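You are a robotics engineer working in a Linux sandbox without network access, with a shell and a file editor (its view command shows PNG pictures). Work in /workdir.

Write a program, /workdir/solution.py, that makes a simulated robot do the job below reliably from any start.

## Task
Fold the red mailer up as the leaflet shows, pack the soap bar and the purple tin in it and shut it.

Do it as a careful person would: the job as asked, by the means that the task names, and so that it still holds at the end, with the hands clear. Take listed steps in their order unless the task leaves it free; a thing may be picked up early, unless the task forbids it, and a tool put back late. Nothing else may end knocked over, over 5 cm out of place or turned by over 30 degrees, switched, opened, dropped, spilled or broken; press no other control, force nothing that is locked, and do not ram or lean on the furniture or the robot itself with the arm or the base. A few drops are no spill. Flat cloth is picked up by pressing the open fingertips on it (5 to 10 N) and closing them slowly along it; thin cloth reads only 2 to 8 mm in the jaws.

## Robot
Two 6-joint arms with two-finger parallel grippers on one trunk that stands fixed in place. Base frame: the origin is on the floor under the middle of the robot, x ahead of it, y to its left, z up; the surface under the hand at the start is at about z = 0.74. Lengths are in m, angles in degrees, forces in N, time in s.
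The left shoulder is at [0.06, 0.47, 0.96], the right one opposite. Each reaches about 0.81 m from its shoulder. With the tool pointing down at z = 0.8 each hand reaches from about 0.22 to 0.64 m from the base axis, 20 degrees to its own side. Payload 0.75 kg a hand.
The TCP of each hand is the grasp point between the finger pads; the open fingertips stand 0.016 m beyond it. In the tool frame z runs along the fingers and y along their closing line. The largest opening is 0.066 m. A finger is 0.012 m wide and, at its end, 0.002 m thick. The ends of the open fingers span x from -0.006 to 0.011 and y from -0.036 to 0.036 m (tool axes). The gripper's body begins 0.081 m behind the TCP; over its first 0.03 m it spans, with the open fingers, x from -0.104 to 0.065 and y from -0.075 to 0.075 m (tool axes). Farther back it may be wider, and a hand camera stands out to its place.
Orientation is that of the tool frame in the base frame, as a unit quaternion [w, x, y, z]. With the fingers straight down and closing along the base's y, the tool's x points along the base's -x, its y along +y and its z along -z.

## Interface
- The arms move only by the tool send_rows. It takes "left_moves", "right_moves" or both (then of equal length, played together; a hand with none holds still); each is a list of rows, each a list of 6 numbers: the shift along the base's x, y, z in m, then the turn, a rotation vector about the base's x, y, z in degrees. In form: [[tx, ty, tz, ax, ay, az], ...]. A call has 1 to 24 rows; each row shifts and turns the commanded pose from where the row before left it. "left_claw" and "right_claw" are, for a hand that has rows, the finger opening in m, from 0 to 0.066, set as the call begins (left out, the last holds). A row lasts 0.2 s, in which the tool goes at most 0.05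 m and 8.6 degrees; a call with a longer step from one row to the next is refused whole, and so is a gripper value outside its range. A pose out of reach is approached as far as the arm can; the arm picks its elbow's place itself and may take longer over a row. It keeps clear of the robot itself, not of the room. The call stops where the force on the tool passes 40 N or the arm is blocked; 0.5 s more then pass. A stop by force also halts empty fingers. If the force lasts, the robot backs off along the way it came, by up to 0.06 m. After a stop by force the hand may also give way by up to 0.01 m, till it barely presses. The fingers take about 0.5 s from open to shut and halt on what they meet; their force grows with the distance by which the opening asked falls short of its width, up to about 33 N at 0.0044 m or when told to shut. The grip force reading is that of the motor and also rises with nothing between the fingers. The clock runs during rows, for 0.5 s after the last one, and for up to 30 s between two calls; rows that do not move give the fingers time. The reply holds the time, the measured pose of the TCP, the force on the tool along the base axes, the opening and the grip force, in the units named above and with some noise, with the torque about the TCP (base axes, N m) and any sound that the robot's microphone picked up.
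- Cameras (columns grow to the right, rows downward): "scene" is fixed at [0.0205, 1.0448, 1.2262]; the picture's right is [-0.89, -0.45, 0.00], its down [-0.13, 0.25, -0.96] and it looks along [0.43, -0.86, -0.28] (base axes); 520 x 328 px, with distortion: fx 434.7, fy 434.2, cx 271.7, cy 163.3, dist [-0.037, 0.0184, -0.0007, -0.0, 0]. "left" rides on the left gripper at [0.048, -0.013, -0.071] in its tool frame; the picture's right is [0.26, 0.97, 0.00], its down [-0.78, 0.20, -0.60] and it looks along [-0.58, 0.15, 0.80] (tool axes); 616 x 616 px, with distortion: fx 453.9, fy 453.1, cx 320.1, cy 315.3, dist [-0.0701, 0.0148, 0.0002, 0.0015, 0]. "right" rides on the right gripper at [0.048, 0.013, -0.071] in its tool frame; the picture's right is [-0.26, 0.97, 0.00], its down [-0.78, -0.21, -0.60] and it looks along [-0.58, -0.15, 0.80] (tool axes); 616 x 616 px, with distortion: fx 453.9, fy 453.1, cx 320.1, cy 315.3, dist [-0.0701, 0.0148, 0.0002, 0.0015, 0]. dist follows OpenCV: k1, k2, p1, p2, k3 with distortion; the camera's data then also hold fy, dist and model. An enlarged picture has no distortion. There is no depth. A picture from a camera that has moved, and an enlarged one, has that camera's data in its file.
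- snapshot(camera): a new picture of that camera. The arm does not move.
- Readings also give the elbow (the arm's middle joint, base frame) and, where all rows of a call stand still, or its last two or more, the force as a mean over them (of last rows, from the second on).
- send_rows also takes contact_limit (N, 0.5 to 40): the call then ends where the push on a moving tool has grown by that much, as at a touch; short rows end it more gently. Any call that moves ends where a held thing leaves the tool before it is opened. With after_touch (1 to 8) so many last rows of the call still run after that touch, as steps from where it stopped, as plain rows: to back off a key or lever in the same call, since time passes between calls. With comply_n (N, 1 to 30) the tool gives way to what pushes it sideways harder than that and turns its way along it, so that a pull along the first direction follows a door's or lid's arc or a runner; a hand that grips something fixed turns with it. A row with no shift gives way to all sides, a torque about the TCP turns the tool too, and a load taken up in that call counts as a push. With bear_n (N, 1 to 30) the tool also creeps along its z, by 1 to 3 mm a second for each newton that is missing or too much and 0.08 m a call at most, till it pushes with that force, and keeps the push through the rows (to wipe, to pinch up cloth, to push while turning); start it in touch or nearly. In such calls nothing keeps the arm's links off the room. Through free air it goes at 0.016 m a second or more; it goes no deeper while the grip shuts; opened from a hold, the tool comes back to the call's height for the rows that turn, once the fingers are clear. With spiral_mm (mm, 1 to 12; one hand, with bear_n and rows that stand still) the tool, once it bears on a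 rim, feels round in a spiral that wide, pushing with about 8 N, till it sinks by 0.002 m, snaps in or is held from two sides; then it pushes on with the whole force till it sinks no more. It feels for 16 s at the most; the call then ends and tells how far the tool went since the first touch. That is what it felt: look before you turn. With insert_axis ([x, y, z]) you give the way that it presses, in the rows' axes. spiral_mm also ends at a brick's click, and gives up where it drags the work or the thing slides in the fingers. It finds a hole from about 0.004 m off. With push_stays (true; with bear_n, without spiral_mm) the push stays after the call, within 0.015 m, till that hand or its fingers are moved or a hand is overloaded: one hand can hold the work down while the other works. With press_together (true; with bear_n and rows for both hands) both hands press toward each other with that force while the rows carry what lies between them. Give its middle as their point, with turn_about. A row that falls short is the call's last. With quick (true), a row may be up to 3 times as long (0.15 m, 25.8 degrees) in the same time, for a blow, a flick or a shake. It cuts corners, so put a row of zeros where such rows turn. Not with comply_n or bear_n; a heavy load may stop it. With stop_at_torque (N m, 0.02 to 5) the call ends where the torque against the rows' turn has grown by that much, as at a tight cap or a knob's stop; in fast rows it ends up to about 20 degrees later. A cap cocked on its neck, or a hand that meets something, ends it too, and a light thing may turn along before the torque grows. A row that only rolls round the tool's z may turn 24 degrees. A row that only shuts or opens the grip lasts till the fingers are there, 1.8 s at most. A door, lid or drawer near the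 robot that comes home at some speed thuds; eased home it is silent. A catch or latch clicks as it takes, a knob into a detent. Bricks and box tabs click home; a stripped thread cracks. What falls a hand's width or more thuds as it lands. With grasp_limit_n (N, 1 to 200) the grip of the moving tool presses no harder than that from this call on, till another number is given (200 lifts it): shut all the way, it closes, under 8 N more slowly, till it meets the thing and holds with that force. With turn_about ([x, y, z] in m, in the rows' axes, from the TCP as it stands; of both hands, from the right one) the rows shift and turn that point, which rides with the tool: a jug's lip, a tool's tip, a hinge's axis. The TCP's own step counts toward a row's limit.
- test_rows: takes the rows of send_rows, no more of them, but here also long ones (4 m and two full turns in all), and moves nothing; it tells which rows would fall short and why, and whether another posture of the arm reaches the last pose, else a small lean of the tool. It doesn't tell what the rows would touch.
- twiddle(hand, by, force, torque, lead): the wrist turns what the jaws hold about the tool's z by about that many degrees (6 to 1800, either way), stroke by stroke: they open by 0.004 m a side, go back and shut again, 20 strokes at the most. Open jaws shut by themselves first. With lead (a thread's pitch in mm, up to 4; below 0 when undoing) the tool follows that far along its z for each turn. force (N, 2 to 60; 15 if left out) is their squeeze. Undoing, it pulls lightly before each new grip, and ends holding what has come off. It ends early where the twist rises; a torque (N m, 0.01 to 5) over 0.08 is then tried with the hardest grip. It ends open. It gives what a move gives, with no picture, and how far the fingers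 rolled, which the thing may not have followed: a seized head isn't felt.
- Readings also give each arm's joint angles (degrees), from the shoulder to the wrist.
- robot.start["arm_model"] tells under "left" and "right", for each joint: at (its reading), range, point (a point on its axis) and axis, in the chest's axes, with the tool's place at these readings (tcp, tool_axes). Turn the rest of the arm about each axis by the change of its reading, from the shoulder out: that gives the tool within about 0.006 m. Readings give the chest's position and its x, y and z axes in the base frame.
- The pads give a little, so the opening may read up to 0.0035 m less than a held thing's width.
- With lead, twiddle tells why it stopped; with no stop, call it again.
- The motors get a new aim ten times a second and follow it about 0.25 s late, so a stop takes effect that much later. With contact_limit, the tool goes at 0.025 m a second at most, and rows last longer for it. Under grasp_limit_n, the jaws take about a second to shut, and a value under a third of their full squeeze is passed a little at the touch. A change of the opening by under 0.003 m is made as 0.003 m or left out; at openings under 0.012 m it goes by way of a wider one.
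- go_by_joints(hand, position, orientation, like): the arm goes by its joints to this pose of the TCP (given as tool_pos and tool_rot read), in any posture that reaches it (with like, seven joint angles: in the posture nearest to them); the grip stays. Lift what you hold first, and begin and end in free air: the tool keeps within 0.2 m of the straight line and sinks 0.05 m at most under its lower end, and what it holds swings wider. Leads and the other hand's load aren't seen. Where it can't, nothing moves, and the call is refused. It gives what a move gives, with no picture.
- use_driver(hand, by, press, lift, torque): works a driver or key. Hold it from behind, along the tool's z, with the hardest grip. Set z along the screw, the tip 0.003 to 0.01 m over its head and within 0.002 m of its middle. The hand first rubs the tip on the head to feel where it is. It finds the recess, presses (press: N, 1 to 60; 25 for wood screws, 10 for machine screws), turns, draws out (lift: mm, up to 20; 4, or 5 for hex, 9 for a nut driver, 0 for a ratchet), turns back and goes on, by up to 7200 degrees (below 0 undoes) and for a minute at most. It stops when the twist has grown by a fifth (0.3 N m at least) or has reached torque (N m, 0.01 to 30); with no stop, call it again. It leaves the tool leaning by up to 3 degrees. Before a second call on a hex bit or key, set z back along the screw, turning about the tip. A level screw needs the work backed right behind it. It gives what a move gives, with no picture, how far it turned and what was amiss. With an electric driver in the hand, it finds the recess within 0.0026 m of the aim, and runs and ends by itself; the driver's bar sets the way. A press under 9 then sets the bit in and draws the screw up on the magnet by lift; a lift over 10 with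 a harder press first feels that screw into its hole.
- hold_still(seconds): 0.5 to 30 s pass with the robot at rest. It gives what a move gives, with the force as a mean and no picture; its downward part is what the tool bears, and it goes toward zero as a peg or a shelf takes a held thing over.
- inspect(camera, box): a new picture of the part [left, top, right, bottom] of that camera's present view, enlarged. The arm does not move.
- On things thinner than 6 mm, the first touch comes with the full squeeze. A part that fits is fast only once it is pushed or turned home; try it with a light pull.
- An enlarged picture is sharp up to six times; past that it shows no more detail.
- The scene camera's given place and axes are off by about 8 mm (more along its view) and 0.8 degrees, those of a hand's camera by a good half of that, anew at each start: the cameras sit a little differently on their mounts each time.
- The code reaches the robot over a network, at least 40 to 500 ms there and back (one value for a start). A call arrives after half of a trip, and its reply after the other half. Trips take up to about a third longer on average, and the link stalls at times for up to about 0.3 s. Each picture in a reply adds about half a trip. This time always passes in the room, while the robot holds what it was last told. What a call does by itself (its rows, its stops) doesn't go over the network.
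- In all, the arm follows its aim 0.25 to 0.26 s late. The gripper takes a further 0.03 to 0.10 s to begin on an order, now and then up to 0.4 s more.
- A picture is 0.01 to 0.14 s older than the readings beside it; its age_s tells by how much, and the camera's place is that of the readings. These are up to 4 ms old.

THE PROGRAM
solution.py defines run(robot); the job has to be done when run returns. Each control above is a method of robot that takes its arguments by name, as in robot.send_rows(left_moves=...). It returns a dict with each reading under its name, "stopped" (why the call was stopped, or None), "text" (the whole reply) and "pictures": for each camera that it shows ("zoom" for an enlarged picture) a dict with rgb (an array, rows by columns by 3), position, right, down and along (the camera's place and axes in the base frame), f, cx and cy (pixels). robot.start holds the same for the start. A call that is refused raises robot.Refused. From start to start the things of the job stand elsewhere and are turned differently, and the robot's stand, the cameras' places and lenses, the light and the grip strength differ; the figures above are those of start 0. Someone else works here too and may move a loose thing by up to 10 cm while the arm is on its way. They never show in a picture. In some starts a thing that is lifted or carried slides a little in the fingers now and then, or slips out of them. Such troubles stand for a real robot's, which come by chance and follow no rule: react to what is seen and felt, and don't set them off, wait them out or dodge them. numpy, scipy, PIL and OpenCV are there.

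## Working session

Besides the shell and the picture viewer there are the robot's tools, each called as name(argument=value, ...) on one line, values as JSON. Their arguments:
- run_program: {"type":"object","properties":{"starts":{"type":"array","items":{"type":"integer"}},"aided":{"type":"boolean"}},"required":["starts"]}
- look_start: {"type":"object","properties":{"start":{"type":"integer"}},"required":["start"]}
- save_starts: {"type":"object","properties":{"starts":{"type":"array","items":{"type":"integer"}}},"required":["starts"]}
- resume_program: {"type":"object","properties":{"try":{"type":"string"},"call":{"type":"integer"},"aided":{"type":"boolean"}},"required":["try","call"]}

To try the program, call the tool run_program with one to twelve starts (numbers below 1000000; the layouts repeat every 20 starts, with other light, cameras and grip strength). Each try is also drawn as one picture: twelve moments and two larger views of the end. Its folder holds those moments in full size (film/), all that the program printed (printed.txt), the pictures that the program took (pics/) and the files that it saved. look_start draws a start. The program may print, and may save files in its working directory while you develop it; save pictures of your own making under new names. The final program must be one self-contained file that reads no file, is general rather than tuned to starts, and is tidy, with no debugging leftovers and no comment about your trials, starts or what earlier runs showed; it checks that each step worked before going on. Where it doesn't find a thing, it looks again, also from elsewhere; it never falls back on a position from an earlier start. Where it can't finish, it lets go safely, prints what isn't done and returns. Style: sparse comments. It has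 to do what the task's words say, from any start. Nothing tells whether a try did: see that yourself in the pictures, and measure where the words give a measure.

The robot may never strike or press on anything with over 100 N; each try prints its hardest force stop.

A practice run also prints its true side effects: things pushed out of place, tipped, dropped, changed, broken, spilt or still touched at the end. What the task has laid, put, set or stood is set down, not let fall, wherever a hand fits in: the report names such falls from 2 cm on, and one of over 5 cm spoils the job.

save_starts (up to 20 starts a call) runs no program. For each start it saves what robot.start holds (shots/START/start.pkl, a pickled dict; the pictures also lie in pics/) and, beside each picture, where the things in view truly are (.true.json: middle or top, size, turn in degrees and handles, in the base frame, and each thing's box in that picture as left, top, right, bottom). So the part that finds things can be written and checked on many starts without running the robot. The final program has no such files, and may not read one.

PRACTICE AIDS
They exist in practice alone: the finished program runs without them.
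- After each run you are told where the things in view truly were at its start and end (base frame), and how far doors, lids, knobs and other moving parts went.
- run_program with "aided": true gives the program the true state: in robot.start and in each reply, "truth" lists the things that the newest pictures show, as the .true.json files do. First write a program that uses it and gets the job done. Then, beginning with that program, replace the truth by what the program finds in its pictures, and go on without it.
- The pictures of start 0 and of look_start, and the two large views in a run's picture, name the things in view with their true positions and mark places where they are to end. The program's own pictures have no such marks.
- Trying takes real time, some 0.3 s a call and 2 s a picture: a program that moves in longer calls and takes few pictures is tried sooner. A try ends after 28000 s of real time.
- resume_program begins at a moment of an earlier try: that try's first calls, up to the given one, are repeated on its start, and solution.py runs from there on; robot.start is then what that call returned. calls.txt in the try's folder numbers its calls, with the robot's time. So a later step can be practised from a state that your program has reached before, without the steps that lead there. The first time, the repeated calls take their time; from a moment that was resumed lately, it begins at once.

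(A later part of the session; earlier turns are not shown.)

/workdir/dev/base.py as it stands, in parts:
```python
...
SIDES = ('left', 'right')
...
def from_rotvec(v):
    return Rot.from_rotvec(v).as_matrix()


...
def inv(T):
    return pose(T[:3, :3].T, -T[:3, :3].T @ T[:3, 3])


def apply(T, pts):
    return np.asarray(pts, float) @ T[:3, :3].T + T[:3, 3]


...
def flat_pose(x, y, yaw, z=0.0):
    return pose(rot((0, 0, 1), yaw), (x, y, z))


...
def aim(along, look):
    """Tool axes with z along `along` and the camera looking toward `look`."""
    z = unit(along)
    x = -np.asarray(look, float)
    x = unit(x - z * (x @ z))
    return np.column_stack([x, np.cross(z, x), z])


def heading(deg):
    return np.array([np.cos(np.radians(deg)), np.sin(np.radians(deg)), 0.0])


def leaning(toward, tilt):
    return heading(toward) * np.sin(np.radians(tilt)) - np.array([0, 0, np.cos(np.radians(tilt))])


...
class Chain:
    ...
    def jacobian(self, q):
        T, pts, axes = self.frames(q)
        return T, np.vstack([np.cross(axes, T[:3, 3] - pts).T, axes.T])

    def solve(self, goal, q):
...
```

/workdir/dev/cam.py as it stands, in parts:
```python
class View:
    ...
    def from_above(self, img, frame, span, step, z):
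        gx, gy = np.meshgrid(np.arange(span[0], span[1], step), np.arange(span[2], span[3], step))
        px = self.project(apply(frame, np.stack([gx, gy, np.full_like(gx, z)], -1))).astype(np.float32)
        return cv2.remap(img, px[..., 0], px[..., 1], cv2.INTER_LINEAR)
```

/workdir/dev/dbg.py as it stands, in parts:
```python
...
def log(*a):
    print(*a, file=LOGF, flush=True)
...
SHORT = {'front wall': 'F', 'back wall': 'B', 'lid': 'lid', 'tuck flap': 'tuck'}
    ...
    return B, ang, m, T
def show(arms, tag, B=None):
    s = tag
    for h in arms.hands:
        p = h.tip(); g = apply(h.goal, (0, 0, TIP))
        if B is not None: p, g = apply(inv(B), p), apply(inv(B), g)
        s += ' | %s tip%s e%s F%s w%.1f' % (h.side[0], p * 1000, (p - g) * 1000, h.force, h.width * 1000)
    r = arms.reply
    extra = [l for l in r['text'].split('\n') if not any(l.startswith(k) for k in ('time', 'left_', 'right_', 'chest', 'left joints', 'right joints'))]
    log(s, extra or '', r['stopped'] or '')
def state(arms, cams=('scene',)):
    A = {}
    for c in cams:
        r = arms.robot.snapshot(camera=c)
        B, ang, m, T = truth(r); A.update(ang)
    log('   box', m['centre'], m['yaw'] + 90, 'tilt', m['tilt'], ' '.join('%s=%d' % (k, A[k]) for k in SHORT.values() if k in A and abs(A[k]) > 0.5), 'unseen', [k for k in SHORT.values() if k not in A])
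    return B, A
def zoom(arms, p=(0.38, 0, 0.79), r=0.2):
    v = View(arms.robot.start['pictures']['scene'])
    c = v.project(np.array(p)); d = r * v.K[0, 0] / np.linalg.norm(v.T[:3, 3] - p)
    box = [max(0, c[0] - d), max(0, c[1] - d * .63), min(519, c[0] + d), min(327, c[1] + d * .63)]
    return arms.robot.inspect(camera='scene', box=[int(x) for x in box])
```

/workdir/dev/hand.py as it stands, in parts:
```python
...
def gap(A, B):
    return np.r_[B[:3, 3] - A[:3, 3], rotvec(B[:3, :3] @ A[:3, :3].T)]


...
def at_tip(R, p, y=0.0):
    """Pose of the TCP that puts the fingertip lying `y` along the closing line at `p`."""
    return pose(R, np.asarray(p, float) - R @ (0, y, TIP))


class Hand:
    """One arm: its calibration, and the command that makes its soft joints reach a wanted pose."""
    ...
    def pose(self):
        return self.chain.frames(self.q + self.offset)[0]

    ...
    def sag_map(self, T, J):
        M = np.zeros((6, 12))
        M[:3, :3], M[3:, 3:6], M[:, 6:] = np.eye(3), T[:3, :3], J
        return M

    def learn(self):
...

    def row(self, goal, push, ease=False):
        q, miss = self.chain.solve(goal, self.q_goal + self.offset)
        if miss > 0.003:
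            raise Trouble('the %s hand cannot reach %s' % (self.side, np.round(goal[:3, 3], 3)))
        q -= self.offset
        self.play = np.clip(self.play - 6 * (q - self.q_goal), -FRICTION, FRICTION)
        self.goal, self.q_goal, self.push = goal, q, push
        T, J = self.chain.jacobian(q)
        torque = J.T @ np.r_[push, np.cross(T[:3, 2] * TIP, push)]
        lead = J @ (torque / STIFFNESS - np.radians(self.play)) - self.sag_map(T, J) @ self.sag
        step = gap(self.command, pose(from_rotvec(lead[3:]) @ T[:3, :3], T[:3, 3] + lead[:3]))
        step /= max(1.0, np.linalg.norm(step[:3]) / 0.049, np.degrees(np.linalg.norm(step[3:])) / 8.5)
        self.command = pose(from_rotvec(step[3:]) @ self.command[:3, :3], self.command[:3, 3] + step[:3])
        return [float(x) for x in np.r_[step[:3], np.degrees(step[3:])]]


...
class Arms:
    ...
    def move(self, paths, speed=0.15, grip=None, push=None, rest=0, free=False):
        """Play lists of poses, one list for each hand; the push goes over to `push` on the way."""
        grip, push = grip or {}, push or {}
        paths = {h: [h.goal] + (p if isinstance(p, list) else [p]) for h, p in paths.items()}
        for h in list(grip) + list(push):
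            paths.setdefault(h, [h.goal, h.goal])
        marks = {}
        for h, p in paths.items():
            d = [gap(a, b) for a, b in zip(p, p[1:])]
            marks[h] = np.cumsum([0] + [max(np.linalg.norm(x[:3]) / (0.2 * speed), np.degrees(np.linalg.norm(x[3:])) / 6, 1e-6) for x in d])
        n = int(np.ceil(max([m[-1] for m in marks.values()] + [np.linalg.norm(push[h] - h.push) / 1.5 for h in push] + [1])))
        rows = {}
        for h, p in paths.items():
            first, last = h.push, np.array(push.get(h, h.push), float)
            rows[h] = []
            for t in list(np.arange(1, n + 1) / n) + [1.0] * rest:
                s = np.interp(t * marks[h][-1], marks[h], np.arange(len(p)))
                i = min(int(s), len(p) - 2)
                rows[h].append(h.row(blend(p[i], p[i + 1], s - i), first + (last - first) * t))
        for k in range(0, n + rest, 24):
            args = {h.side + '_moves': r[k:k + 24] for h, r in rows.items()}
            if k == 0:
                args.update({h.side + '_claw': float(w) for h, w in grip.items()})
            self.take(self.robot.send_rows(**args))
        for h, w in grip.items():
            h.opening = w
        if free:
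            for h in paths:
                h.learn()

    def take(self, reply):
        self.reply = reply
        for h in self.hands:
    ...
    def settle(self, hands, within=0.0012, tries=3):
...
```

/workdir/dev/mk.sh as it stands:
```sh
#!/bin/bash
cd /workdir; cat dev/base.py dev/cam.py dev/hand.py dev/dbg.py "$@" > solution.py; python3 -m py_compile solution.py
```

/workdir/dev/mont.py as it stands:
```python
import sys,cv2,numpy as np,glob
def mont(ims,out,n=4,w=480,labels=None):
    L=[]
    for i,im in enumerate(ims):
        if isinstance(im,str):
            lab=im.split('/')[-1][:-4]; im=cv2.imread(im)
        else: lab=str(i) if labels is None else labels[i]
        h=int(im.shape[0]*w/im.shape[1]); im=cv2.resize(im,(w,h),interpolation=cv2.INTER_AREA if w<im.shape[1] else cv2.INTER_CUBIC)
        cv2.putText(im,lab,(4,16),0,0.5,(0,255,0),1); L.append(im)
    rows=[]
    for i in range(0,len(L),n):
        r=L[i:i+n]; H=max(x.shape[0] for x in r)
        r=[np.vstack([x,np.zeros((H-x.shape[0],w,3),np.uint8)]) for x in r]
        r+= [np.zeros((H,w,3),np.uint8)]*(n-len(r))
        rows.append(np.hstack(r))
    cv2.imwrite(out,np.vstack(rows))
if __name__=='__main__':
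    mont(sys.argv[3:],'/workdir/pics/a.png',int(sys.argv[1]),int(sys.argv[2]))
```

```bash
cd /workdir; R=$(ls -d runs/* | tail -1); cat $R/log.txt | sed 's/tip\[[^]]*\]//g; s/ w0.0//g' | cut -c1-150
```

```text
above t=16.7 | l  e[ 0.8 -0.2  0.5] F[-3.3  3.2  0.1] | r  e[ 0.7  0.6 -0.1] F[ 0.  -0.8 -2.9]  
w2 t=17.9 | l  e[ 1.8 -1.2  1.3] F[-2.7  2.6  1.3] | r  e[ 1.3 -0.1  0. ] F[-2.6 -1.   2.7]  
w0 t=18.9 | l  e[ 2.  -1.1  0.6] F[-2.   2.3  0.9] | r  e[ 1.6 -0.   0.9] F[-1.9 -0.1  2.4]  
w-2 t=19.9 | l  e[ 2.4 -1.5  1.9] F[-2.7  3.1  3.3] | r  e[1.9 0.3 2.2] F[-6.2 -4.7  8.5]  
w-4 t=20.9 | l  e[ 3.6 -2.8  3.9] F[-0.5  1.9  4.2] | r  e[2.7 1.3 4.2] F[-6.7 -6.2 11.1]  
w-6 t=21.9 | l  e[ 4.1 -3.5  5.8] F[-1.2  1.6  5.1] | r  e[2.8 1.4 6. ] F[-10.7 -11.5  22.9]  
w-9 t=23.0 | l  e[ 4.3 -3.9  9. ] F[ 0.6 -0.6  2.2] | r  e[ 3.3  4.  10.8] F[ 0.2  0.  -0.4] ['stops so far: 1, the hardest at 41 N', 'stopped in row 
hold t=24.1 | l  e[ 4.3 -3.9  9. ] F[ 0.8 -1.   2.9] | r  e[ 3.2  3.7 10.6] F[ 0.1  0.3 -0.1] ['stops so far: 1, the hardest at 41 N'] 
hold t=26.7 | l  e[ 4.2 -3.9  9.1] F[ 1.  -1.3  1.8] | r  e[ 3.1  3.3 10.3] F[0.  0.2 0.2] ['stops so far: 1, the hardest at 41 N'] 
hold t=32.3 | l  e[ 4.2 -3.9  9.1] F[ 1.1 -1.   0.9] | r  e[ 3.2  2.9 10.2] F[-0.2  0.   0.1] ['stops so far: 1, the hardest at 41 N'] 
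hold t=42.9 | l  e[ 4.2 -3.9  9.1] F[ 0.8 -0.7  0.5] | r  e[3.3 2.5 9.9] F[-0.2 -0.1  0. ] ['stops so far: 1, the hardest at 41 N'] 
d0,0 t=44.1 | l  e[ 2.5 -1.3  8.9] F[-0.2 -0.1 -2.3] | r  e[ 3.1  2.4 12.9] F[ 2.3  1.2 -2.5] ['stops so far: 1, the hardest at 41 N'] 
d2,0 t=45.3 | l  e[ 3.2 -1.1 10. ] F[-1.   0.9 -0.2] | r  e[ 1.4  2.2 13.2] F[-1.3 -0.2 -0.5] ['stops so far: 1, the hardest at 41 N'] 
d4,0 t=46.5 | l  e[ 2.2 -0.9 10.4] F[-2.1  2.3  0.8] | r  e[ 2.1  2.3 14.4] F[-2.5 -1.   1.2] ['stops so far: 1, the hardest at 41 N'] 
d0,0 t=47.8 | l  e[ 0.7 -2.8  8.8] F[ 3.3 -3.6 -1.7] | r  e[ 0.   1.2 11.9] F[ 2.9  1.1 -1.9] ['stops so far: 1, the hardest at 41 N'] 
d-4,0 t=49.0 | l  e[ 2.2 -2.6  9.3] F[ 3.3 -3.8 -2.3] | r  e[ 0.7  1.9 11. ] F[ 3.1  1.2 -2.2] ['stops so far: 1, the hardest at 41 N'] 
d0,0 t=50.2 | l  e[ 4.5 -3.4 14.1] F[-2.6  2.6  0.2] | r  e[ 1.   2.4 12.7] F[-2.1 -0.7  0.6] ['stops so far: 1, the hardest at 41 N'] 
d0,2 t=51.4 | l  e[ 2.7 -2.1 10.6] F[ 1.8 -2.2 -0.3] | r  e[ 0.4  1.8 11.9] F[-1.7 -1.4  1.8] ['stops so far: 1, the hardest at 41 N'] 
d0,4 t=52.6 | l  e[ 1.2 -2.2  9.5] F[ 3.2 -3.6 -1.6] | r  e[ 1.1  2.2 11.9] F[-2.  -1.4  1.7] ['stops so far: 1, the hardest at 41 N'] 
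d0,0 t=53.8 | l  e[ 2.1 -1.8 11.8] F[-1.9  2.7  0.2] | r  e[-1.5  0.6  9.6] F[ 1.8  1.2 -1.9] ['stops so far: 1, the hardest at 41 N'] 
d0,-4 t=55.0 | l  e[ 3.6 -3.3 14.7] F[-2.4  3.2  0.6] | r  e[ 0.1  1.3 12.4] F[ 2.8  1.8 -2.8] ['stops so far: 1, the hardest at 41 N'] 
d0,0 t=56.2 | l  e[ 2.  -2.6 11.4] F[ 2.3 -3.  -1.3] | r  e[ 1.8  2.4 14.1] F[-1.3 -1.4  0.2] ['stops so far: 1, the hardest at 41 N'] 
w-3 t=57.2 | l  e[ 1.4 -1.2  9. ] F[ 2.6 -3.1 -2.2] | r  e[-0.5  2.4 11.8] F[ 1.4  0.4 -2.4] ['stops so far: 1, the hardest at 41 N'] 
w-1 t=58.2 | l  e[ 1.2 -0.8  8.3] F[ 2.7 -2.9 -1.8] | r  e[ 0.5  3.2 12.5] F[ 2.2  2.  -2.6] ['stops so far: 1, the hardest at 41 N'] 
w1 t=59.2 | l  e[ 1.5 -0.2  8.6] F[ 2.9 -3.  -2.1] | r  e[-2.   1.4 11.4] F[ 1.5 -0.1 -2.3] ['stops so far: 1, the hardest at 41 N'] 
w3 t=60.2 | l  e[1.3 0.1 8.6] F[ 2.4 -4.6 -3.1] | r  e[-1.3  1.9 11.2] F[ 2.8  0.6 -2.9] ['stops so far: 1, the hardest at 41 N'] 
w10 t=61.4 | l  e[1.  1.  7.6] F[ 1.3 -2.3 -1.1] | r  e[-1.2  2.1 11.8] F[ 2.4  0.6 -3.3] ['stops so far: 1, the hardest at 41 N'] 
hold t=64.0 | l  e[1.3 1.2 8.4] F[ 1.5 -1.8 -2. ] | r  e[-1.8  2.  12. ] F[ 2.2  1.2 -2.9] ['stops so far: 1, the hardest at 41 N'] 
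hold t=74.6 | l  e[ 2.   0.5 11.5] F[ 1.3 -1.5 -1.8] | r  e[-2.4  1.7 12.9] F[ 1.4  0.8 -2.1] ['stops so far: 1, the hardest at 41 N'] 
above t=89.5 | l  e[ 0.  -0.1  0.6] F[-2.7  1.3  2.1] | r  e[-0.4 -0.4 -0. ] F[0.2 0.5 0.3] ['stops so far: 1, the hardest at 41 N'] 
w2 t=90.7 | l  e[2.  1.1 1.1] F[-1.3  1.6  2.7] | r  e[-0.8 -0.8  0.3] F[ 0.4 -0.2  2.1] ['stops so far: 1, the hardest at 41 N'] 
w0 t=91.7 | l  e[2.1 0.8 1.6] F[-1.4  3.1  3.2] | r  e[-1.2 -2.  -0.1] F[-0.8 -0.2  6.1] ['stops so far: 1, the hardest at 41 N'] 
w-2 t=92.7 | l  e[ 3.  -0.2  3.8] F[-2.4  2.7  4.8] | r  e[-1.1 -2.   1.9] F[-1.6 -2.6 10.6] ['stops so far: 1, the hardest at 41 N'] 
w-4 t=93.7 | l  e[ 3.8 -0.8  5.5] F[-2.4  3.2  7.6] | r  e[-1.  -2.   3.9] F[-5.1 -4.5 17.4] ['stops so far: 1, the hardest at 41 N'] 
w-6 t=94.7 | l  e[ 4.5 -1.6  7.4] F[-2.5  3.5  9.8] | r  e[-1.  -2.   5.9] F[-8.8 -6.9 21.9] ['stops so far: 1, the hardest at 41 N'] 
w-9 t=95.7 | l  e[ 5.3 -2.5 10.4] F[-3.5  6.1 12.1] | r  e[-0.8 -1.9  8.8] F[-13.1 -11.2  28. ] ['stops so far: 1, the hardest at 41 N'] 
hold t=96.8 | l  e[ 5.5 -2.6 10.4] F[-3.8  4.9 12.6] | r  e[-0.8 -1.9  8.8] F[-13.2 -11.3  28.9] ['stops so far: 1, the hardest at 41 N'] 
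hold t=99.4 | l  e[ 5.7 -2.8 10.4] F[-4.1  4.9 12. ] | r  e[-0.8 -1.9  8.8] F[-13.7 -11.4  30.6] ['stops so far: 1, the hardest at 41 N'] 
hold t=105.0 | l  e[ 6.1 -2.9 10.1] F[-3.8  4.8 12.2] | r  e[-0.7 -1.9  8.8] F[-13.8 -11.6  31.5] ['stops so far: 1, the hardest at 41 N'] 
hold t=115.6 | l  e[ 6.4 -3.2 10.1] F[-3.8  4.9 13.2] | r  e[-0.7 -1.7  8.7] F[-13.3 -11.5  32.1] w0.3 ['stops so far: 1, the hardest at 41 N'] 
d0,0 t=116.8 | l  e[ 5.9 -2.6  7.6] F[ 2.4 -3.3  2.2] | r  e[-1.1 -1.8  5.7] F[-3.6 -2.9 10.4] w0.3 ['stops so far: 1, the hardest at 41 N'] 
d2,0 t=118.0 | l  e[ 3.8 -2.9  7.9] F[-0.8  0.4  3.3] | r  e[2.5 2.2 7.5] F[-2.9 -1.9  2. ] ['stops so far: 1, the hardest at 41 N'] 
d4,0 t=119.2 | l  e[ 2.4 -3.2  7.3] F[-3.8  3.8  9.2] | r  e[0.4 1.8 5.7] F[-6.4 -3.7 11.5] ['stops so far: 1, the hardest at 41 N'] 
d0,0 t=120.4 | l  e[ 3.5 -1.5  7.7] F[ 3.1 -2.5  2.7] | r  e[4.2 1.7 5.8] F[4.5 1.1 4.8] ['stops so far: 1, the hardest at 41 N'] 
d-4,0 t=121.7 | l  e[ 5.4 -1.   7.9] F[ 3.8 -2.   2.5] | r  e[5.1 1.6 5.9] F[6.9 1.8 2.5] ['stops so far: 1, the hardest at 41 N'] 
d0,0 t=122.9 | l  e[ 2.6 -2.6  7.6] F[-3.7  3.7  8. ] | r  e[0.9 1.8 5.9] F[-4.  -2.1  7.4] ['stops so far: 1, the hardest at 41 N'] 
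d0,2 t=124.1 | l  e[ 2.5 -4.2  7.4] F[ 2.1 -4.2  5.6] | r  e[ 1.2 -0.1  6. ] F[-6.5 -7.8 17.4] ['stops so far: 1, the hardest at 41 N'] 
d0,4 t=125.2 | l  e[ 1.2 -4.2  7.6] F[ 2.3 -4.   3. ] | r  e[ 1.3 -2.1  6. ] F[ -6.9 -10.2  18.7] ['stops so far: 1, the hardest at 41 N'] 
d0,0 t=126.5 | l  e[ 3.1 -2.7  7.5] F[-3.5  4.7  9.9] | r  e[1.3 1.7 5.9] F[-0.3  0.7  9.2] ['stops so far: 1, the hardest at 41 N'] 
d0,-4 t=127.7 | l  e[ 4.5 -1.6  7.7] F[-2.9  6.2 10.8] | r  e[1.2 5.6 6. ] F[2.1 5.5 3.2] w0.3 ['stops so far: 1, the hardest at 41 N'] 
d0,0 t=128.9 | l  e[ 3.4 -3.6  7.5] F[ 2.4 -3.9  3.9] | r  e[1.  1.5 6. ] F[-5.3 -5.2 13.5] ['stops so far: 1, the hardest at 41 N'] 
w-3 t=129.9 | l  e[ 1.7 -1.8  4.9] F[ 2.2 -3.2  0.5] | r  e[1.2 2.2 3.8] F[-0.8 -1.  -2. ] ['stops so far: 1, the hardest at 41 N'] 
w-1 t=130.9 | l  e[ 0.5 -0.8  2.7] F[ 1.9 -3.3  0. ] | r  e[0.9 1.8 1.9] F[-0.9  0.6 -2.7] ['stops so far: 1, the hardest at 41 N'] 
w1 t=131.9 | l  e[-0.3  0.1  0.8] F[ 0.9 -2.4 -0.6] | r  e[0.4 1.3 0.3] F[ 0.6  1.  -3.2] ['stops so far: 1, the hardest at 41 N'] 
w3 t=132.9 | l  e[-0.8  0.6 -1.1] F[ 2.1 -1.8 -2.6] | r  e[ 0.3  1.5 -0. ] F[ 0.3  0.1 -3.1] ['stops so far: 1, the hardest at 41 N'] 
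w10 t=134.1 | l  e[-1.2  1.8 -4. ] F[ 1.3 -1.6 -2.5] | r  e[ 0.3  1.4 -0.3] F[-0.1  0.8 -3. ] ['stops so far: 1, the hardest at 41 N'] 
hold t=136.7 | l  e[-1.4  2.  -3.6] F[ 1.5 -2.  -2.9] | r  e[0.4 1.6 0.3] F[ 1.   0.9 -2.7] ['stops so far: 1, the hardest at 41 N'] 
hold t=147.3 | l  e[-1.6  1.9 -1.5] F[ 1.2 -1.4 -2.3] | r  e[0.9 2.4 2.3] F[ 0.9  0.8 -2.2] ['stops so far: 1, the hardest at 41 N'] 
```

```bash
cd /workdir; cat > dev/t6.py <<'E'
exec(open('dev/base.py').read()+open('dev/hand.py').read())
import pickle
np.set_printoptions(suppress=True,linewidth=200,precision=2)
st=pickle.load(open('shots/1/start.pkl','rb'))
D=pickle.load(open('runs/007_start1/log.pkl','rb'))
for k,side in enumerate(SIDES):
    h=Hand(st,side); E=[];TAU=[]
    for tag,t,d in D[:6]+D[29:]:
        C,Rd,q,F,Tq,sag=d[k]; T,J=h.chain.jacobian(q)
        e=-np.linalg.solve(J,gap(C,Rd)-h.sag_map(T,J)@sag); tau=-J.T@np.r_[F,Tq]
        E.append(e);TAU.append(tau)
        if k==1 and (tag[0]=='w' or tag=='above'): print(tag.ljust(6),np.degrees(e),tau)
    E=np.array(E);TAU=np.array(TAU)
    print(side,np.array([np.polyfit(E[:,j],TAU[:,j],1)[0] for j in range(6)]),np.array([np.corrcoef(E[:,j],TAU[:,j])[0,1] for j in range(6)]))
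E
python3 dev/t6.py
```

```text
left [ 78.67  76.24 108.42  -0.3   25.8   -0.23] [ 0.72  0.74  0.66 -0.06  0.37 -0.2 ]
above  [-0.06 -1.09 -0.25  0.2   0.04 -0.25] [ 0.27 -1.09 -0.68  0.1   0.21 -0.05]
w2     [ 0.01  0.89 -0.24  0.7  -0.44 -0.85] [-0.38  0.32 -0.85  0.11 -0.56 -0.  ]
w0     [ 0.04  1.06 -0.3   0.66 -0.44 -0.92] [-0.49  0.44 -0.42  0.05 -0.52  0.02]
w-2    [ 0.01  1.29 -0.24  1.28 -0.51 -1.26] [-0.25  1.35 -2.08  0.35 -1.07  0.01]
w-4    [ 0.05  1.6  -0.37  0.41 -0.55 -0.08] [-0.02  1.98 -2.2   0.44 -1.15  0.04]
w-6    [ 0.11  1.91 -0.38  1.   -0.77 -0.57] [ 0.48  4.81 -2.98  0.59 -1.87  0.01]
above  [-0.18  1.04  0.34 -0.17  0.04  0.25] [-0.12  0.25  0.32 -0.01  0.15  0.03]
w2     [-0.12  1.21  0.1  -0.32 -0.06  0.58] [ 0.14  0.67  0.32  0.05 -0.09  0.01]
w0     [-0.01  1.18 -0.04 -0.38 -0.18  0.74] [-0.16  1.87  0.54 -0.02 -0.34  0.03]
w-2    [-0.    1.49 -0.06 -0.37 -0.51  0.74] [ 0.33  2.98  0.28  0.12 -0.86  0.01]
w-4    [-0.01  1.85 -0.2  -0.34 -0.69  0.71] [ 0.03  4.49 -0.43  0.04 -1.79  0.02]
w-6    [-0.01  2.17 -0.28 -0.33 -1.02  0.7 ] [-0.17  5.2  -1.62  0.02 -2.7   0.02]
w-9    [ 0.    2.61 -0.36 -0.31 -1.51  0.68] [ 0.02  6.13 -3.3   0.09 -3.96  0.01]
w-3    [ 0.04 -0.48 -0.12 -0.24 -0.11  0.36] [ 0.12 -0.84 -0.76  0.02 -0.11 -0.03]
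w-1    [ 0.08 -0.83  0.02 -0.3  -0.08  0.44] [-0.39 -0.92 -0.48 -0.11  0.07  0.02]
w1     [ 0.08 -1.07  0.02 -0.32  0.09  0.62] [-0.18 -0.84  0.03  0.    0.32  0.05]
w3     [-0.01 -1.14  0.08 -0.15  0.11  0.39] [ 0.01 -0.97 -0.31  0.05  0.17  0.03]
w10    [ 0.06 -1.23  0.12 -0.32  0.05  0.58] [-0.24 -0.85 -0.19 -0.05  0.25 -0.  ]
right [ 93.71  97.47 205.72  13.56 127.15   0.5 ] [0.86 0.83 0.74 0.51 0.87 0.22]
```

```bash
cd /workdir; sed -i 's/^STIFFNESS = .*/STIFFNESS = np.array([130.0, 170.0, 250.0, 30.0, 130.0, 10.0])/' dev/hand.py
python3 - <<'E'
s=open('dev/hand.py').read()
s=s.replace("""            self.take(self.robot.send_rows(**args))
""","""            self.take(self.robot.send_rows(**args))
            if self.reply['stopped'] or any('out of reach' in key for key in self.reply):
                for h in self.hands:
                    h.resume()
                return False
""").replace("""                h.learn()

    def take""","""                h.learn()
        return True

    def take""").replace("""    def row(self""","""    def resume(self):
        \"\"\"After a stopped call the command starts anew from where the hand is.\"\"\"
        T, J = self.chain.jacobian(self.q)
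        lead = -self.sag_map(T, J) @ self.sag
        self.command = pose(from_rotvec(lead[3:]) @ T[:3, :3], T[:3, 3] + lead[:3])
        self.sag_cov[:6, :6] += np.diag(np.r_[[0.005] * 3, np.radians([1.5] * 3)] ** 2)
        self.goal, self.q_goal, self.play, self.push = self.pose(), self.q.copy(), np.zeros(6), np.zeros(3)

    def row(self""")
open('dev/hand.py','w').write(s)
s=open('dev/dbg.py').read()
s=s.replace("'right joints'))","'right joints', 'stops so far'))").replace("' | %s tip%s e%s F%s w%.1f' % (h.side[0], p * 1000, (p - g) * 1000, h.force, h.width * 1000)","' | %s %s e%s F%s w%.0f' % (h.side[0], sv(p * 1000), sv((p - g) * 1000), sv(h.force, 0), h.width * 1000)")
s=s.replace("def show(","def sv(a, n=1):\n    return '(' + ' '.join('%.*f' % (n, x) for x in a) + ')'\ndef show(").replace("def show(arms, tag, B=None):\n    s = tag\n    for h in arms.hands:","def show(arms, tag, B=None, hands=None):\n    s = tag\n    for h in hands or arms.hands:")
s=s.replace(", 'unseen', [k for k in SHORT.values() if k not in A])",", '?' + ','.join(k for k in SHORT.values() if k not in A))")
open('dev/dbg.py','w').write(s)
E
cat > dev/xhead.py <<'E'

def setup(robot):
    global A, L, R, B
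    A = Arms(robot); L, R = A.hands
    L.offset[:] = [0.4, 0.4, 0.1, -0.9, -0.9, 0.8]; R.offset[:] = [0.8, -0.4, 1.3, -1.1, -3.2, 2.2]
    for h in A.hands: h.goal = h.pose()
    B = flat_pose(0.3629, 0.002, -7.263, 0.74)
    go({h: pose(aim((0, 0, -1), heading(-h.sign * 45)), (0.28, h.sign * 0.33, 1.0)) for h in A.hands}, grip={L: 0, R: 0})
def P(u, v, w): return apply(B, np.array([u, v, w]) / 1000)
def V(u, v, w): return B[:3, :3] @ np.array([u, v, w], float)
def O(to, tilt, look): return B[:3, :3] @ aim(leaning(to, tilt), heading(look))
def go(p, **k): A.move(p, free=True, **k); A.settle(list(p))
E
cat > dev/exp5.py <<'E'

def run(robot):
    setup(robot)
    oL = O(-70, 15, -70); oR = O(0, 25, 90)
    go({L: at_tip(oL, P(20, 40, 60)), R: at_tip(oR, P(-113, -40, 60))})
    go({L: at_tip(oL, P(20, 40, 10)), R: at_tip(oR, P(-113, -40, 8))}); show(A, 'pre', B)
    A.move({L: at_tip(oL, P(20, 40, 3)), R: at_tip(oR, P(-113, -40, -1))}, speed=.03, rest=1); show(A, 'down', B)
    A.move({}, push={L: (0, 0, -10)}, rest=2); show(A, 'press', B)
    for u in (-111, -109, -107, -105):
        A.move({R: at_tip(oR, P(u, -40, -1))}, speed=.03, rest=1); show(A, 'in', B)
    state(A); zoom(A, P(-80, 0, 30), .15)
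    for a in (3, 6, 10, 20, 30, 45, 60, 75, 90):
        r = 51 if a < 25 else 45
        A.move({R: at_tip(oR, P(-54 - r * np.cos(np.radians(a)), -40, r * np.sin(np.radians(a)) - 1))}, speed=.03, rest=1); show(A, 'up%d' % a, B); state(A)
        if a in (20, 60): zoom(A, P(-80, 0, 30), .15)
    A.move({R: at_tip(oR, P(-130, -40, 45))}, speed=.05, rest=1); state(A)
    A.take(robot.hold_still(seconds=10)); state(A)
    zoom(A, P(-80, 0, 30), .15)
E
dev/mk.sh dev/xhead.py dev/exp5.py
cat > dev/last.sh <<'E'
#!/bin/bash
cd /workdir; R=$(ls -d runs/* | tail -1); echo $R; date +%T; cat $R/log.txt | cut -c1-220; grep -A12 Traceback $R/printed.txt | tail -8
ls $R/pics/*zoom.png >/dev/null 2>&1 && python3 dev/mont.py ${1:-3} ${2:-520} $R/pics/*zoom.png
E
chmod +x dev/last.sh
```

```text
(no output)
```

run_program(starts=[1], aided=true)

```text
start 1: the program ran to its end; ended at 41 s after 42 calls; force stops 0; side effects: gift box is still touched; picture: runs/008_start1/film.png
truly, at the start (base frame, m): red mailer middle [0.363, 0.002, 0.741], turned -97.0 degrees; soap bar middle [0.655, 0.265, 0.749], turned -63.0 degrees; red mailer inside top [0.367, 0.001, 0.743], turned -97.0 degrees; purple tin middle [0.62, -0.215, 0.749], turned 115.0 degrees; red mailer right outer wall middle [0.348, -0.113, 0.741], turned to -0.0 degrees (shut 90.0, open 0.0); red mailer right wall top middle [0.345, -0.144, 0.741], turned to 0.0 degrees (shut 90.0, open 0.0); red mailer right front ear middle [0.27, -0.096, 0.741], turned to -0.0 degrees (shut 90.0, open 0.0); red mailer right inner wall middle [0.341, -0.174, 0.741], turned to 0.0 degrees (shut 90.0, open 0.0); red mailer right back ear middle [0.429, -0.116, 0.741], turned to 0.0 degrees (shut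 90.0, open 0.0); red mailer front wall middle [0.282, 0.012, 0.741], turned to 0.0 degrees (shut 90.0, open 0.0); red mailer back wall middle [0.444, -0.008, 0.741], turned to -0.0 degrees (shut 90.0, open 0.0); red mailer right lid wing middle [0.512, -0.115, 0.741], turned to 0.0 degrees (shut 90.0, open 0.0); red mailer lid middle [0.523, -0.018, 0.741], turned to -0.0 degrees (shut 90.0, open 0.0); red mailer left outer wall middle [0.378, 0.117, 0.741], turned to -0.0 degrees (shut 90.0, open 0.0); red mailer left front ear middle [0.297, 0.12, 0.741], turned to -0.0 degrees (shut 90.0, open 0.0); red mailer left back ear middle [0.456, 0.1, 0.741], turned to 0.0 degrees (shut 90.0, open 0.0)
truly, at the end (base frame, m): red mailer middle [0.363, 0.002, 0.741], turned -97.0 degrees; soap bar middle [0.655, 0.265, 0.749], turned -63.0 degrees; red mailer inside top [0.367, 0.001, 0.743], turned -97.0 degrees; purple tin middle [0.62, -0.215, 0.749], turned 115.0 degrees; red mailer left outer wall middle [0.378, 0.117, 0.741], turned to 0.0 degrees (shut 90.0, open 0.0); red mailer front wall middle [0.282, 0.012, 0.741], turned to 0.0 degrees (shut 90.0, open 0.0); red mailer back wall middle [0.444, -0.008, 0.741], turned to 0.0 degrees (shut 90.0, open 0.0); red mailer left back ear middle [0.456, 0.1, 0.741], turned to 0.0 degrees (shut 90.0, open 0.0); red mailer left wall top middle [0.381, 0.148, 0.741], turned to -0.0 degrees (shut 90.0, open 0.0); red mailer right front ear middle [0.27, -0.096, 0.742], turned to -0.0 degrees (shut 90.0, open 0.0); red mailer left front ear middle [0.297, 0.12, 0.741], turned to 0.0 degrees (shut 90.0, open 0.0); red mailer left inner wall middle [0.385, 0.178, 0.741], turned to -0.0 degrees (shut 90.0, open 0.0); red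 mailer left lid wing middle [0.536, 0.078, 0.741], turned to 0.0 degrees (shut 90.0, open 0.0); red mailer lid middle [0.523, -0.018, 0.741], turned to -0.0 degrees (shut 90.0, open 0.0); red mailer right outer wall middle [0.348, -0.113, 0.741], turned to -0.0 degrees (shut 90.0, open 0.0); red mailer right back ear middle [0.429, -0.116, 0.742], turned to 0.0 degrees (shut 90.0, open 0.0)
truly, parts that move: red mailer right outer wall turns from 90 (shut) to 0 (open) degrees: -0 at the start, -0 to -0 on the way, -0 at the end; red mailer right wall top turns from 90 (shut) to 0 (open) degrees: 0 at the start, 0 to 0 on the way, 0 at the end; red mailer right front ear turns from 90 (shut) to 0 (open) degrees: -0 at the start, -0 to -0 on the way, -0 at the end; red mailer right inner wall turns from 90 (shut) to 0 (open) degrees: 0 at the start, 0 to 0 on the way, 0 at the end; red mailer right back ear turns from 90 (shut) to 0 (open) degrees: 0 at the start, 0 to 0 on the way, 0 at the end; red mailer front wall turns from 90 (shut) to 0 (open) degrees: 0 at the start, 0 to 0 on the way, 0 at the end; red mailer back wall turns from 90 (shut) to 0 (open) degrees: -0 at the start, -0 to -0 on the way, 0 at the end; red mailer right lid wing turns from 90 (shut) to 0 (open) degrees: 0 at the start, 0 to 0 on the way, 0 at the end
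```

```bash
/workdir/dev/last.sh
```

```text
runs/008_start1
14:20:17
pre | l (18.7 40.8 36.6) e(0.0 0.0 0.0) F(1 -1 2) w0 | r (-112.2 -39.3 45.3) e(0.0 0.0 0.0) F(0 1 2) w0 ["right hand out of reach, approached as far as the arm can: row 1 (row 1: the arm would meet the robot's body; shor
down | l (17.3 42.3 21.0) e(0.0 0.0 0.0) F(1 -0 2) w0 | r (-112.7 -39.4 44.7) e(0.0 0.0 0.0) F(0 0 2) w0 ["right hand out of reach, approached as far as the arm can: row 1 (row 1: the arm would meet the robot's body; sho
press | l (10.7 48.1 3.3) e(-6.6 5.8 -17.6) F(2 -1 5) w0 | r (-112.1 -39.8 44.0) e(0.5 -0.4 -0.7) F(-0 0 3) w0  
in | l (10.7 48.1 3.3) e(0.0 0.0 0.0) F(1 -1 7) w0 | r (-112.2 -39.9 43.9) e(0.0 0.0 0.0) F(0 2 4) w0 ["right hand out of reach, approached as far as the arm can: row 1 (row 1: the arm would meet the robot's body; short 
in | l (10.7 48.1 3.2) e(0.0 0.0 0.0) F(1 -1 8) w0 | r (-112.2 -39.9 43.8) e(0.0 0.0 0.0) F(-1 1 4) w0 ["right hand out of reach, approached as far as the arm can: row 1 (row 1: the arm would meet the robot's body; short
in | l (10.7 48.1 3.2) e(0.0 0.0 0.0) F(1 -0 8) w0 | r (-112.2 -39.9 43.8) e(0.0 0.0 0.0) F(-1 1 5) w0 ["right hand out of reach, approached as far as the arm can: row 1 (row 1: the arm would meet the robot's body; short
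in | l (10.7 48.1 3.2) e(0.0 0.0 0.0) F(1 -0 9) w0 | r (-112.2 -39.9 43.7) e(0.0 0.0 0.0) F(-0 -0 5) w0 ["right hand out of reach, approached as far as the arm can: row 1 (row 1: the arm would meet the robot's body; shor
   box [0.363, 0.002, 0.741] -7.0 tilt 0  ?tuck,rBe,rI,rW
up3 | l (10.7 48.1 3.2) e(0.0 0.0 0.0) F(0 -0 10) w0 | r (-112.3 -39.9 43.7) e(0.0 0.0 0.0) F(-1 0 5) w0 ["right hand out of reach, approached as far as the arm can: row 1 (row 1: the arm would meet the robot's body; sho
   box [0.363, 0.002, 0.741] -7.0 tilt 0  ?tuck,rBe,rI,rW
up6 | l (10.7 48.1 3.2) e(0.0 0.0 0.0) F(1 0 8) w0 | r (-112.3 -39.9 43.7) e(0.0 0.0 0.0) F(0 -0 6) w0 ["right hand out of reach, approached as far as the arm can: row 1 (row 1: the arm would meet the robot's body; short
   box [0.363, 0.002, 0.741] -7.0 tilt 0  ?tuck,rBe,rI,rW
up10 | l (10.7 48.1 3.2) e(0.0 0.0 0.0) F(1 0 8) w0 | r (-112.3 -39.9 43.6) e(0.0 0.0 0.0) F(-0 -0 6) w0 ["right hand out of reach, approached as far as the arm can: row 1 (row 1: the arm would meet the robot's body; sho
   box [0.363, 0.002, 0.741] -7.0 tilt 0  ?tuck,rBe,rI,rW
up20 | l (10.7 48.1 3.2) e(0.0 0.0 0.0) F(2 1 8) w0 | r (-112.3 -39.9 43.6) e(0.0 0.0 0.0) F(-0 -0 7) w0 ["right hand out of reach, approached as far as the arm can: row 1 (row 1: the arm would meet the robot's body; sho
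   box [0.363, 0.002, 0.741] -7.0 tilt 0  ?tuck,rBe,rI,rW
up30 | l (10.7 48.1 3.2) e(0.0 0.0 0.0) F(2 0 8) w0 | r (-112.3 -39.8 43.6) e(0.0 0.0 0.0) F(-0 -2 6) w0 ["right hand out of reach, approached as far as the arm can: row 1 (row 1: the arm would meet the robot's body; sho
   box [0.363, 0.002, 0.741] -7.0 tilt 0  ?tuck,rBe,rI,rW
up45 | l (10.7 48.1 3.2) e(0.0 0.0 0.0) F(2 0 8) w0 | r (-112.2 -39.8 43.6) e(0.0 0.0 0.0) F(-1 -1 6) w0 ["right hand out of reach, approached as far as the arm can: row 1 (row 1: the arm would meet the robot's body; sho
   box [0.363, 0.002, 0.741] -7.0 tilt 0  ?tuck,rBe,rI,rW
up60 | l (10.7 48.1 3.2) e(0.0 0.0 0.0) F(0 0 8) w0 | r (-112.2 -39.8 43.6) e(0.0 0.0 0.0) F(-0 -1 6) w0 ["right hand out of reach, approached as far as the arm can: row 1 (row 1: the arm would meet the robot's body; sho
   box [0.363, 0.002, 0.741] -7.0 tilt 0  ?tuck,rBe,rI,rW
up75 | l (10.7 48.1 3.2) e(0.0 0.0 0.0) F(1 -0 8) w0 | r (-112.2 -39.8 43.6) e(0.0 0.0 0.0) F(-0 -0 6) w0 ["right hand out of reach, approached as far as the arm can: row 1 (row 1: the arm would meet the robot's body; sh
   box [0.363, 0.002, 0.741] -7.0 tilt 0  ?tuck,rBe,rI,rW
up90 | l (10.7 48.1 3.2) e(0.0 0.0 0.0) F(1 0 8) w0 | r (-112.2 -39.8 43.6) e(0.0 0.0 0.0) F(-0 0 7) w0 ["right hand out of reach, approached as far as the arm can: row 1 (row 1: the arm would meet the robot's body; shor
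   box [0.363, 0.002, 0.741] -7.0 tilt 0  ?tuck,rBe,rI,rW
   box [0.363, 0.002, 0.741] -7.0 tilt 0  ?tuck,rT,rI,rW
   box [0.363, 0.002, 0.741] -7.0 tilt 0  ?tuck,rT,rI,rW
```

View /workdir/pics/a.png

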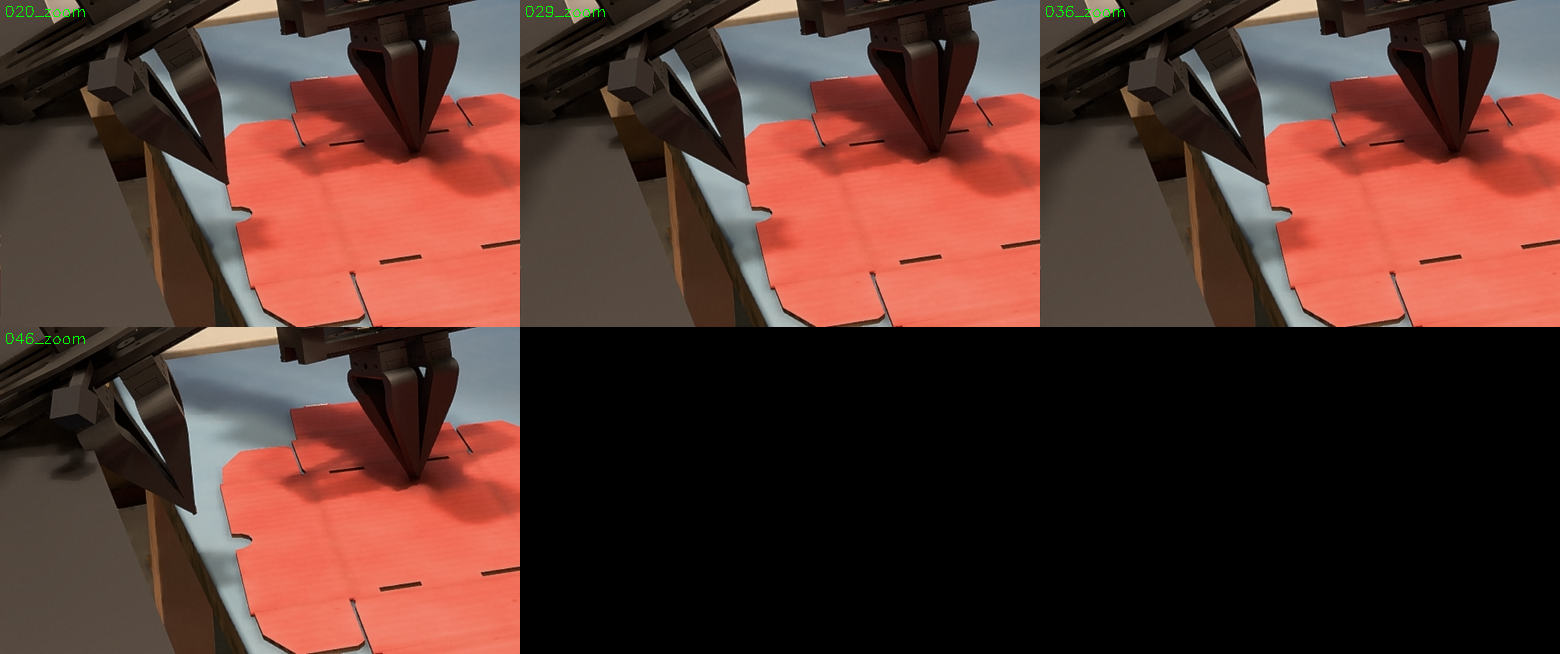

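```bash
cd /workdir; cat > dev/exp6.py <<'E'

def run(robot):
    setup(robot)
    D = []
    go({R: at_tip(O(90, 60, 90), P(0, -150, 110)), L: at_tip(O(-90, 0, -90), P(-20, 130, 50))}, grip={L: .066, R: .066})
    for look in (-90, 0, 90):
        go({L: at_tip(O(-90, 0, look), P(-20, 130, 50))})
        r = robot.inspect(camera='right', box=[130, 130, 530, 530]); D.append((r['pictures']['zoom'], L.pose(), R.pose(), R.read))
    pickle.dump(D, open('log.pkl', 'wb'))
    go({h: pose(aim((0, 0, -1), heading(-h.sign * 45)), (0.28, h.sign * 0.33, 1.0)) for h in A.hands}, grip={L: 0, R: 0})
    def row(a, b): g = gap(a, b); return [float(x) for x in np.r_[g[:3], np.degrees(g[3:])]]
    for to, tilt, look in ((0, 0, 0), (0, 0, 90), (0, 15, 90), (0, 30, 90), (0, 45, 90), (0, 15, 0), (0, 30, 0), (0, 45, 0), (45, 30, 90), (90, 30, 0), (90, 30, 90), (90, 50, 90)):
        T = at_tip(aim(leaning(to, tilt), heading(look)), (0.41, -0.08, 0.74))
        rows = [row(R.command, T)] + [[-0.01, 0, 0, 0, 0, 0]] * 23
        log(to, tilt, look, robot.test_rows(right_moves=rows)['text'][:260].replace('\n', ' '))
E
dev/mk.sh dev/xhead.py dev/exp6.py
```

```text
(no output)
```

run_program(starts=[1])

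```text
start 1: the program ran to its end; ended at 36 s after 35 calls; force stops 0; side effects: none; picture: runs/009_start1/film.png
truly, at the start (base frame, m): red mailer middle [0.363, 0.002, 0.741], turned -97.0 degrees; soap bar middle [0.655, 0.265, 0.749], turned -63.0 degrees; red mailer inside top [0.367, 0.001, 0.743], turned -97.0 degrees; purple tin middle [0.62, -0.215, 0.749], turned 115.0 degrees; red mailer right outer wall middle [0.348, -0.113, 0.741], turned to -0.0 degrees (shut 90.0, open 0.0); red mailer right wall top middle [0.345, -0.144, 0.741], turned to 0.0 degrees (shut 90.0, open 0.0); red mailer right front ear middle [0.27, -0.096, 0.741], turned to -0.0 degrees (shut 90.0, open 0.0); red mailer right inner wall middle [0.341, -0.174, 0.741], turned to 0.0 degrees (shut 90.0, open 0.0); red mailer right back ear middle [0.429, -0.116, 0.741], turned to 0.0 degrees (shut 90.0, open 0.0); red mailer front wall middle [0.282, 0.012, 0.741], turned to 0.0 degrees (shut 90.0, open 0.0); red mailer back wall middle [0.444, -0.008, 0.741], turned to -0.0 degrees (shut 90.0, open 0.0); red mailer right lid wing middle [0.512, -0.115, 0.741], turned to 0.0 degrees (shut 90.0, open 0.0); red mailer lid middle [0.523, -0.018, 0.741], turned to -0.0 degrees (shut 90.0, open 0.0); red mailer left outer wall middle [0.378, 0.117, 0.741], turned to -0.0 degrees (shut 90.0, open 0.0); red mailer left front ear middle [0.297, 0.12, 0.741], turned to -0.0 degrees (shut 90.0, open 0.0); red mailer left back ear middle [0.456, 0.1, 0.741], turned to 0.0 degrees (shut 90.0, open 0.0)
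truly, at the end (base frame, m): red mailer middle [0.363, 0.002, 0.741], turned -97.0 degrees; soap bar middle [0.655, 0.265, 0.749], turned -63.0 degrees; red mailer inside top [0.367, 0.001, 0.743], turned -97.0 degrees; purple tin middle [0.62, -0.215, 0.749], turned 115.0 degrees; orange salt slab middle [0.33, -0.384, 0.753], turned -94.0 degrees; pink salt slab middle [0.42, -0.386, 0.753], turned -94.0 degrees; salt peak middle [0.32, -0.504, 0.768], turned -90.0 degrees; red mailer right inner wall middle [0.341, -0.174, 0.741], turned to 0.0 degrees (shut 90.0, open 0.0); red mailer left inner wall middle [0.385, 0.178, 0.741], turned to 0.0 degrees (shut 90.0, open 0.0); red mailer right wall top middle [0.345, -0.144, 0.741], turned to 0.0 degrees (shut 90.0, open 0.0); red mailer left wall top middle [0.382, 0.148, 0.741], turned to 0.0 degrees (shut 90.0, open 0.0); red mailer left front ear middle [0.297, 0.12, 0.741], turned to -0.0 degrees (shut 90.0, open 0.0); red mailer right outer wall middle [0.348, -0.113, 0.741], turned to -0.0 degrees (shut 90.0, open 0.0); red mailer left outer wall middle [0.378, 0.117, 0.741], turned to -0.0 degrees (shut 90.0, open 0.0); red mailer right front ear middle [0.27, -0.096, 0.741], turned to -0.0 degrees (shut 90.0, open 0.0); red salt slab middle [0.515, -0.386, 0.753], turned -86.0 degrees
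truly, parts that move: red mailer right outer wall turns from 90 (shut) to 0 (open) degrees: -0 at the start, -0 to -0 on the way, -0 at the end; red mailer right wall top turns from 90 (shut) to 0 (open) degrees: 0 at the start, 0 to 0 on the way, 0 at the end; red mailer right front ear turns from 90 (shut) to 0 (open) degrees: -0 at the start, -0 to -0 on the way, -0 at the end; red mailer right inner wall turns from 90 (shut) to 0 (open) degrees: 0 at the start, 0 to 0 on the way, 0 at the end; red mailer right back ear turns from 90 (shut) to 0 (open) degrees: 0 at the start, 0 to 0 on the way, 0 at the end; red mailer front wall turns from 90 (shut) to 0 (open) degrees: 0 at the start, 0 to 0 on the way, 0 at the end; red mailer back wall turns from 90 (shut) to 0 (open) degrees: -0 at the start, -0 to -0 on the way, -0 at the end; red mailer right lid wing turns from 90 (shut) to 0 (open) degrees: 0 at the start, 0 to 0 on the way, 0 at the end
```

```bash
cd /workdir; R=$(ls -d runs/* | tail -1); cat $R/log.txt; cat > dev/t7.py <<'E'
exec(open('dev/base.py').read()+open('dev/cam.py').read())
import pickle,sys
sys.path.insert(0,'dev'); from mont import mont
D=pickle.load(open(sys.argv[1]+'/log.pkl','rb')); ims=[]
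for k,(pic,TL,TR,RR) in enumerate(D[:2]):
    v=View(pic); v.T=TR@inv(RR)@v.read@pose(from_rotvec(np.radians([.1,-.4,-.3])),[.0051,.0028,-.0076])
    F=TL@pose(np.array([[0,1,0],[0,0,1],[1,0,0]]).T if k==0 else np.array([[1,0,0],[0,0,1],[0,-1,0]]).T)
    im=v.from_above(v.rgb,F,(-.13,.13,-.22,.04),.0003,0 if k==0 else 0)[...,::-1].copy()
    im=np.clip((im/255.)**.55*255,0,255).astype(np.uint8)
    for a in range(-120,130,20): cv2.line(im,(int((a+130)/.3),0),(int((a+130)/.3),900),(0,200,0) if a else (255,0,0),1)
    for a in range(-220,40,20): cv2.line(im,(0,int((a+220)/.3)),(900,int((a+220)/.3)),(0,200,0) if a else (255,0,0),1)
    ims.append(im)
mont(ims,'pics/a.png',2,800)
E
python3 dev/t7.py $R
```

```text
0 0 0 right hand would fall short: row 19, 20, 21, 22, 23, 24 (row 19: the arm would meet the robot's body; short by 0.004 m and 0.0 degrees; no clear posture reaches the last pose from here)
0 0 90 right hand would fall short: row 22, 23, 24 (row 22: the arm would meet the robot's body; short by 0.004 m and 0.0 degrees; no clear posture reaches the last pose from here)
0 15 90 right hand would fall short: row 15, 16, 17, 18, 19, 20, 21, 22, 23, 24 (row 15: the arm would meet the robot's body; short by 0.006 m and 0.0 degrees; no clear posture reaches the last pose from here)
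0 30 90 right hand would fall short: row 13, 14, 15, 16, 17, 18, 19, 20, 21, 22, 23, 24 (row 13: the arm would meet the robot's body; short by 0.01 m and 0.0 degrees; no clear posture reaches the last pose from here)
0 45 90 right hand would fall short: row 11, 12, 13, 14, 15, 16, 17, 18, 19, 20, 21, 22, 23, 24 (row 11: the arm would meet the robot's body; short by 0.007 m and 0.0 degrees; no clear posture reaches the last pose from here)
0 15 0 right hand would fall short: row 16, 17, 18, 19, 20, 21, 22, 23, 24 (row 16: the arm would meet the robot's body; short by 0.008 m and 0.0 degrees; no clear posture reaches the last pose from here)
0 30 0 right hand would fall short: row 14, 15, 16, 17, 18, 19, 20, 21, 22, 23, 24 (row 14: the arm would meet the robot's body; short by 0.004 m and 0.0 degrees; no clear posture reaches the last pose from here)
0 45 0 right hand would fall short: row 10, 11, 12, 13, 14, 15, 16, 17, 18, 19, 20, 21, 22, 23, 24 (row 10: the arm would meet the robot's body; short by 0.004 m and 0.0 degrees; no clear posture reaches the last pose from here)
45 30 90 right hand would fall short: row 14, 15, 16, 17, 18, 19, 20, 21, 22, 23, 24 (row 14: the arm would meet the robot's body; short by 0.009 m and 0.0 degrees; no clear posture reaches the last pose from here)
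90 30 0 right hand would fall short: row 19, 20, 21, 22, 23, 24 (row 19: the arm would meet the robot's body; short by 0.01 m and 0.0 degrees; no clear posture reaches the last pose from here)
90 30 90 right hand would fall short: row 18, 19, 20, 21, 22, 23, 24 (row 18: the arm would meet the robot's body; short by 0.012 m and 0.0 degrees; no clear posture reaches the last pose from here)
90 50 90 right hand would fall short: row 18, 19, 20, 21, 22, 23, 24 (row 18: the arm would meet the robot's body; short by 0.012 m and 0.0 degrees; no clear posture reaches the last pose from here)
```

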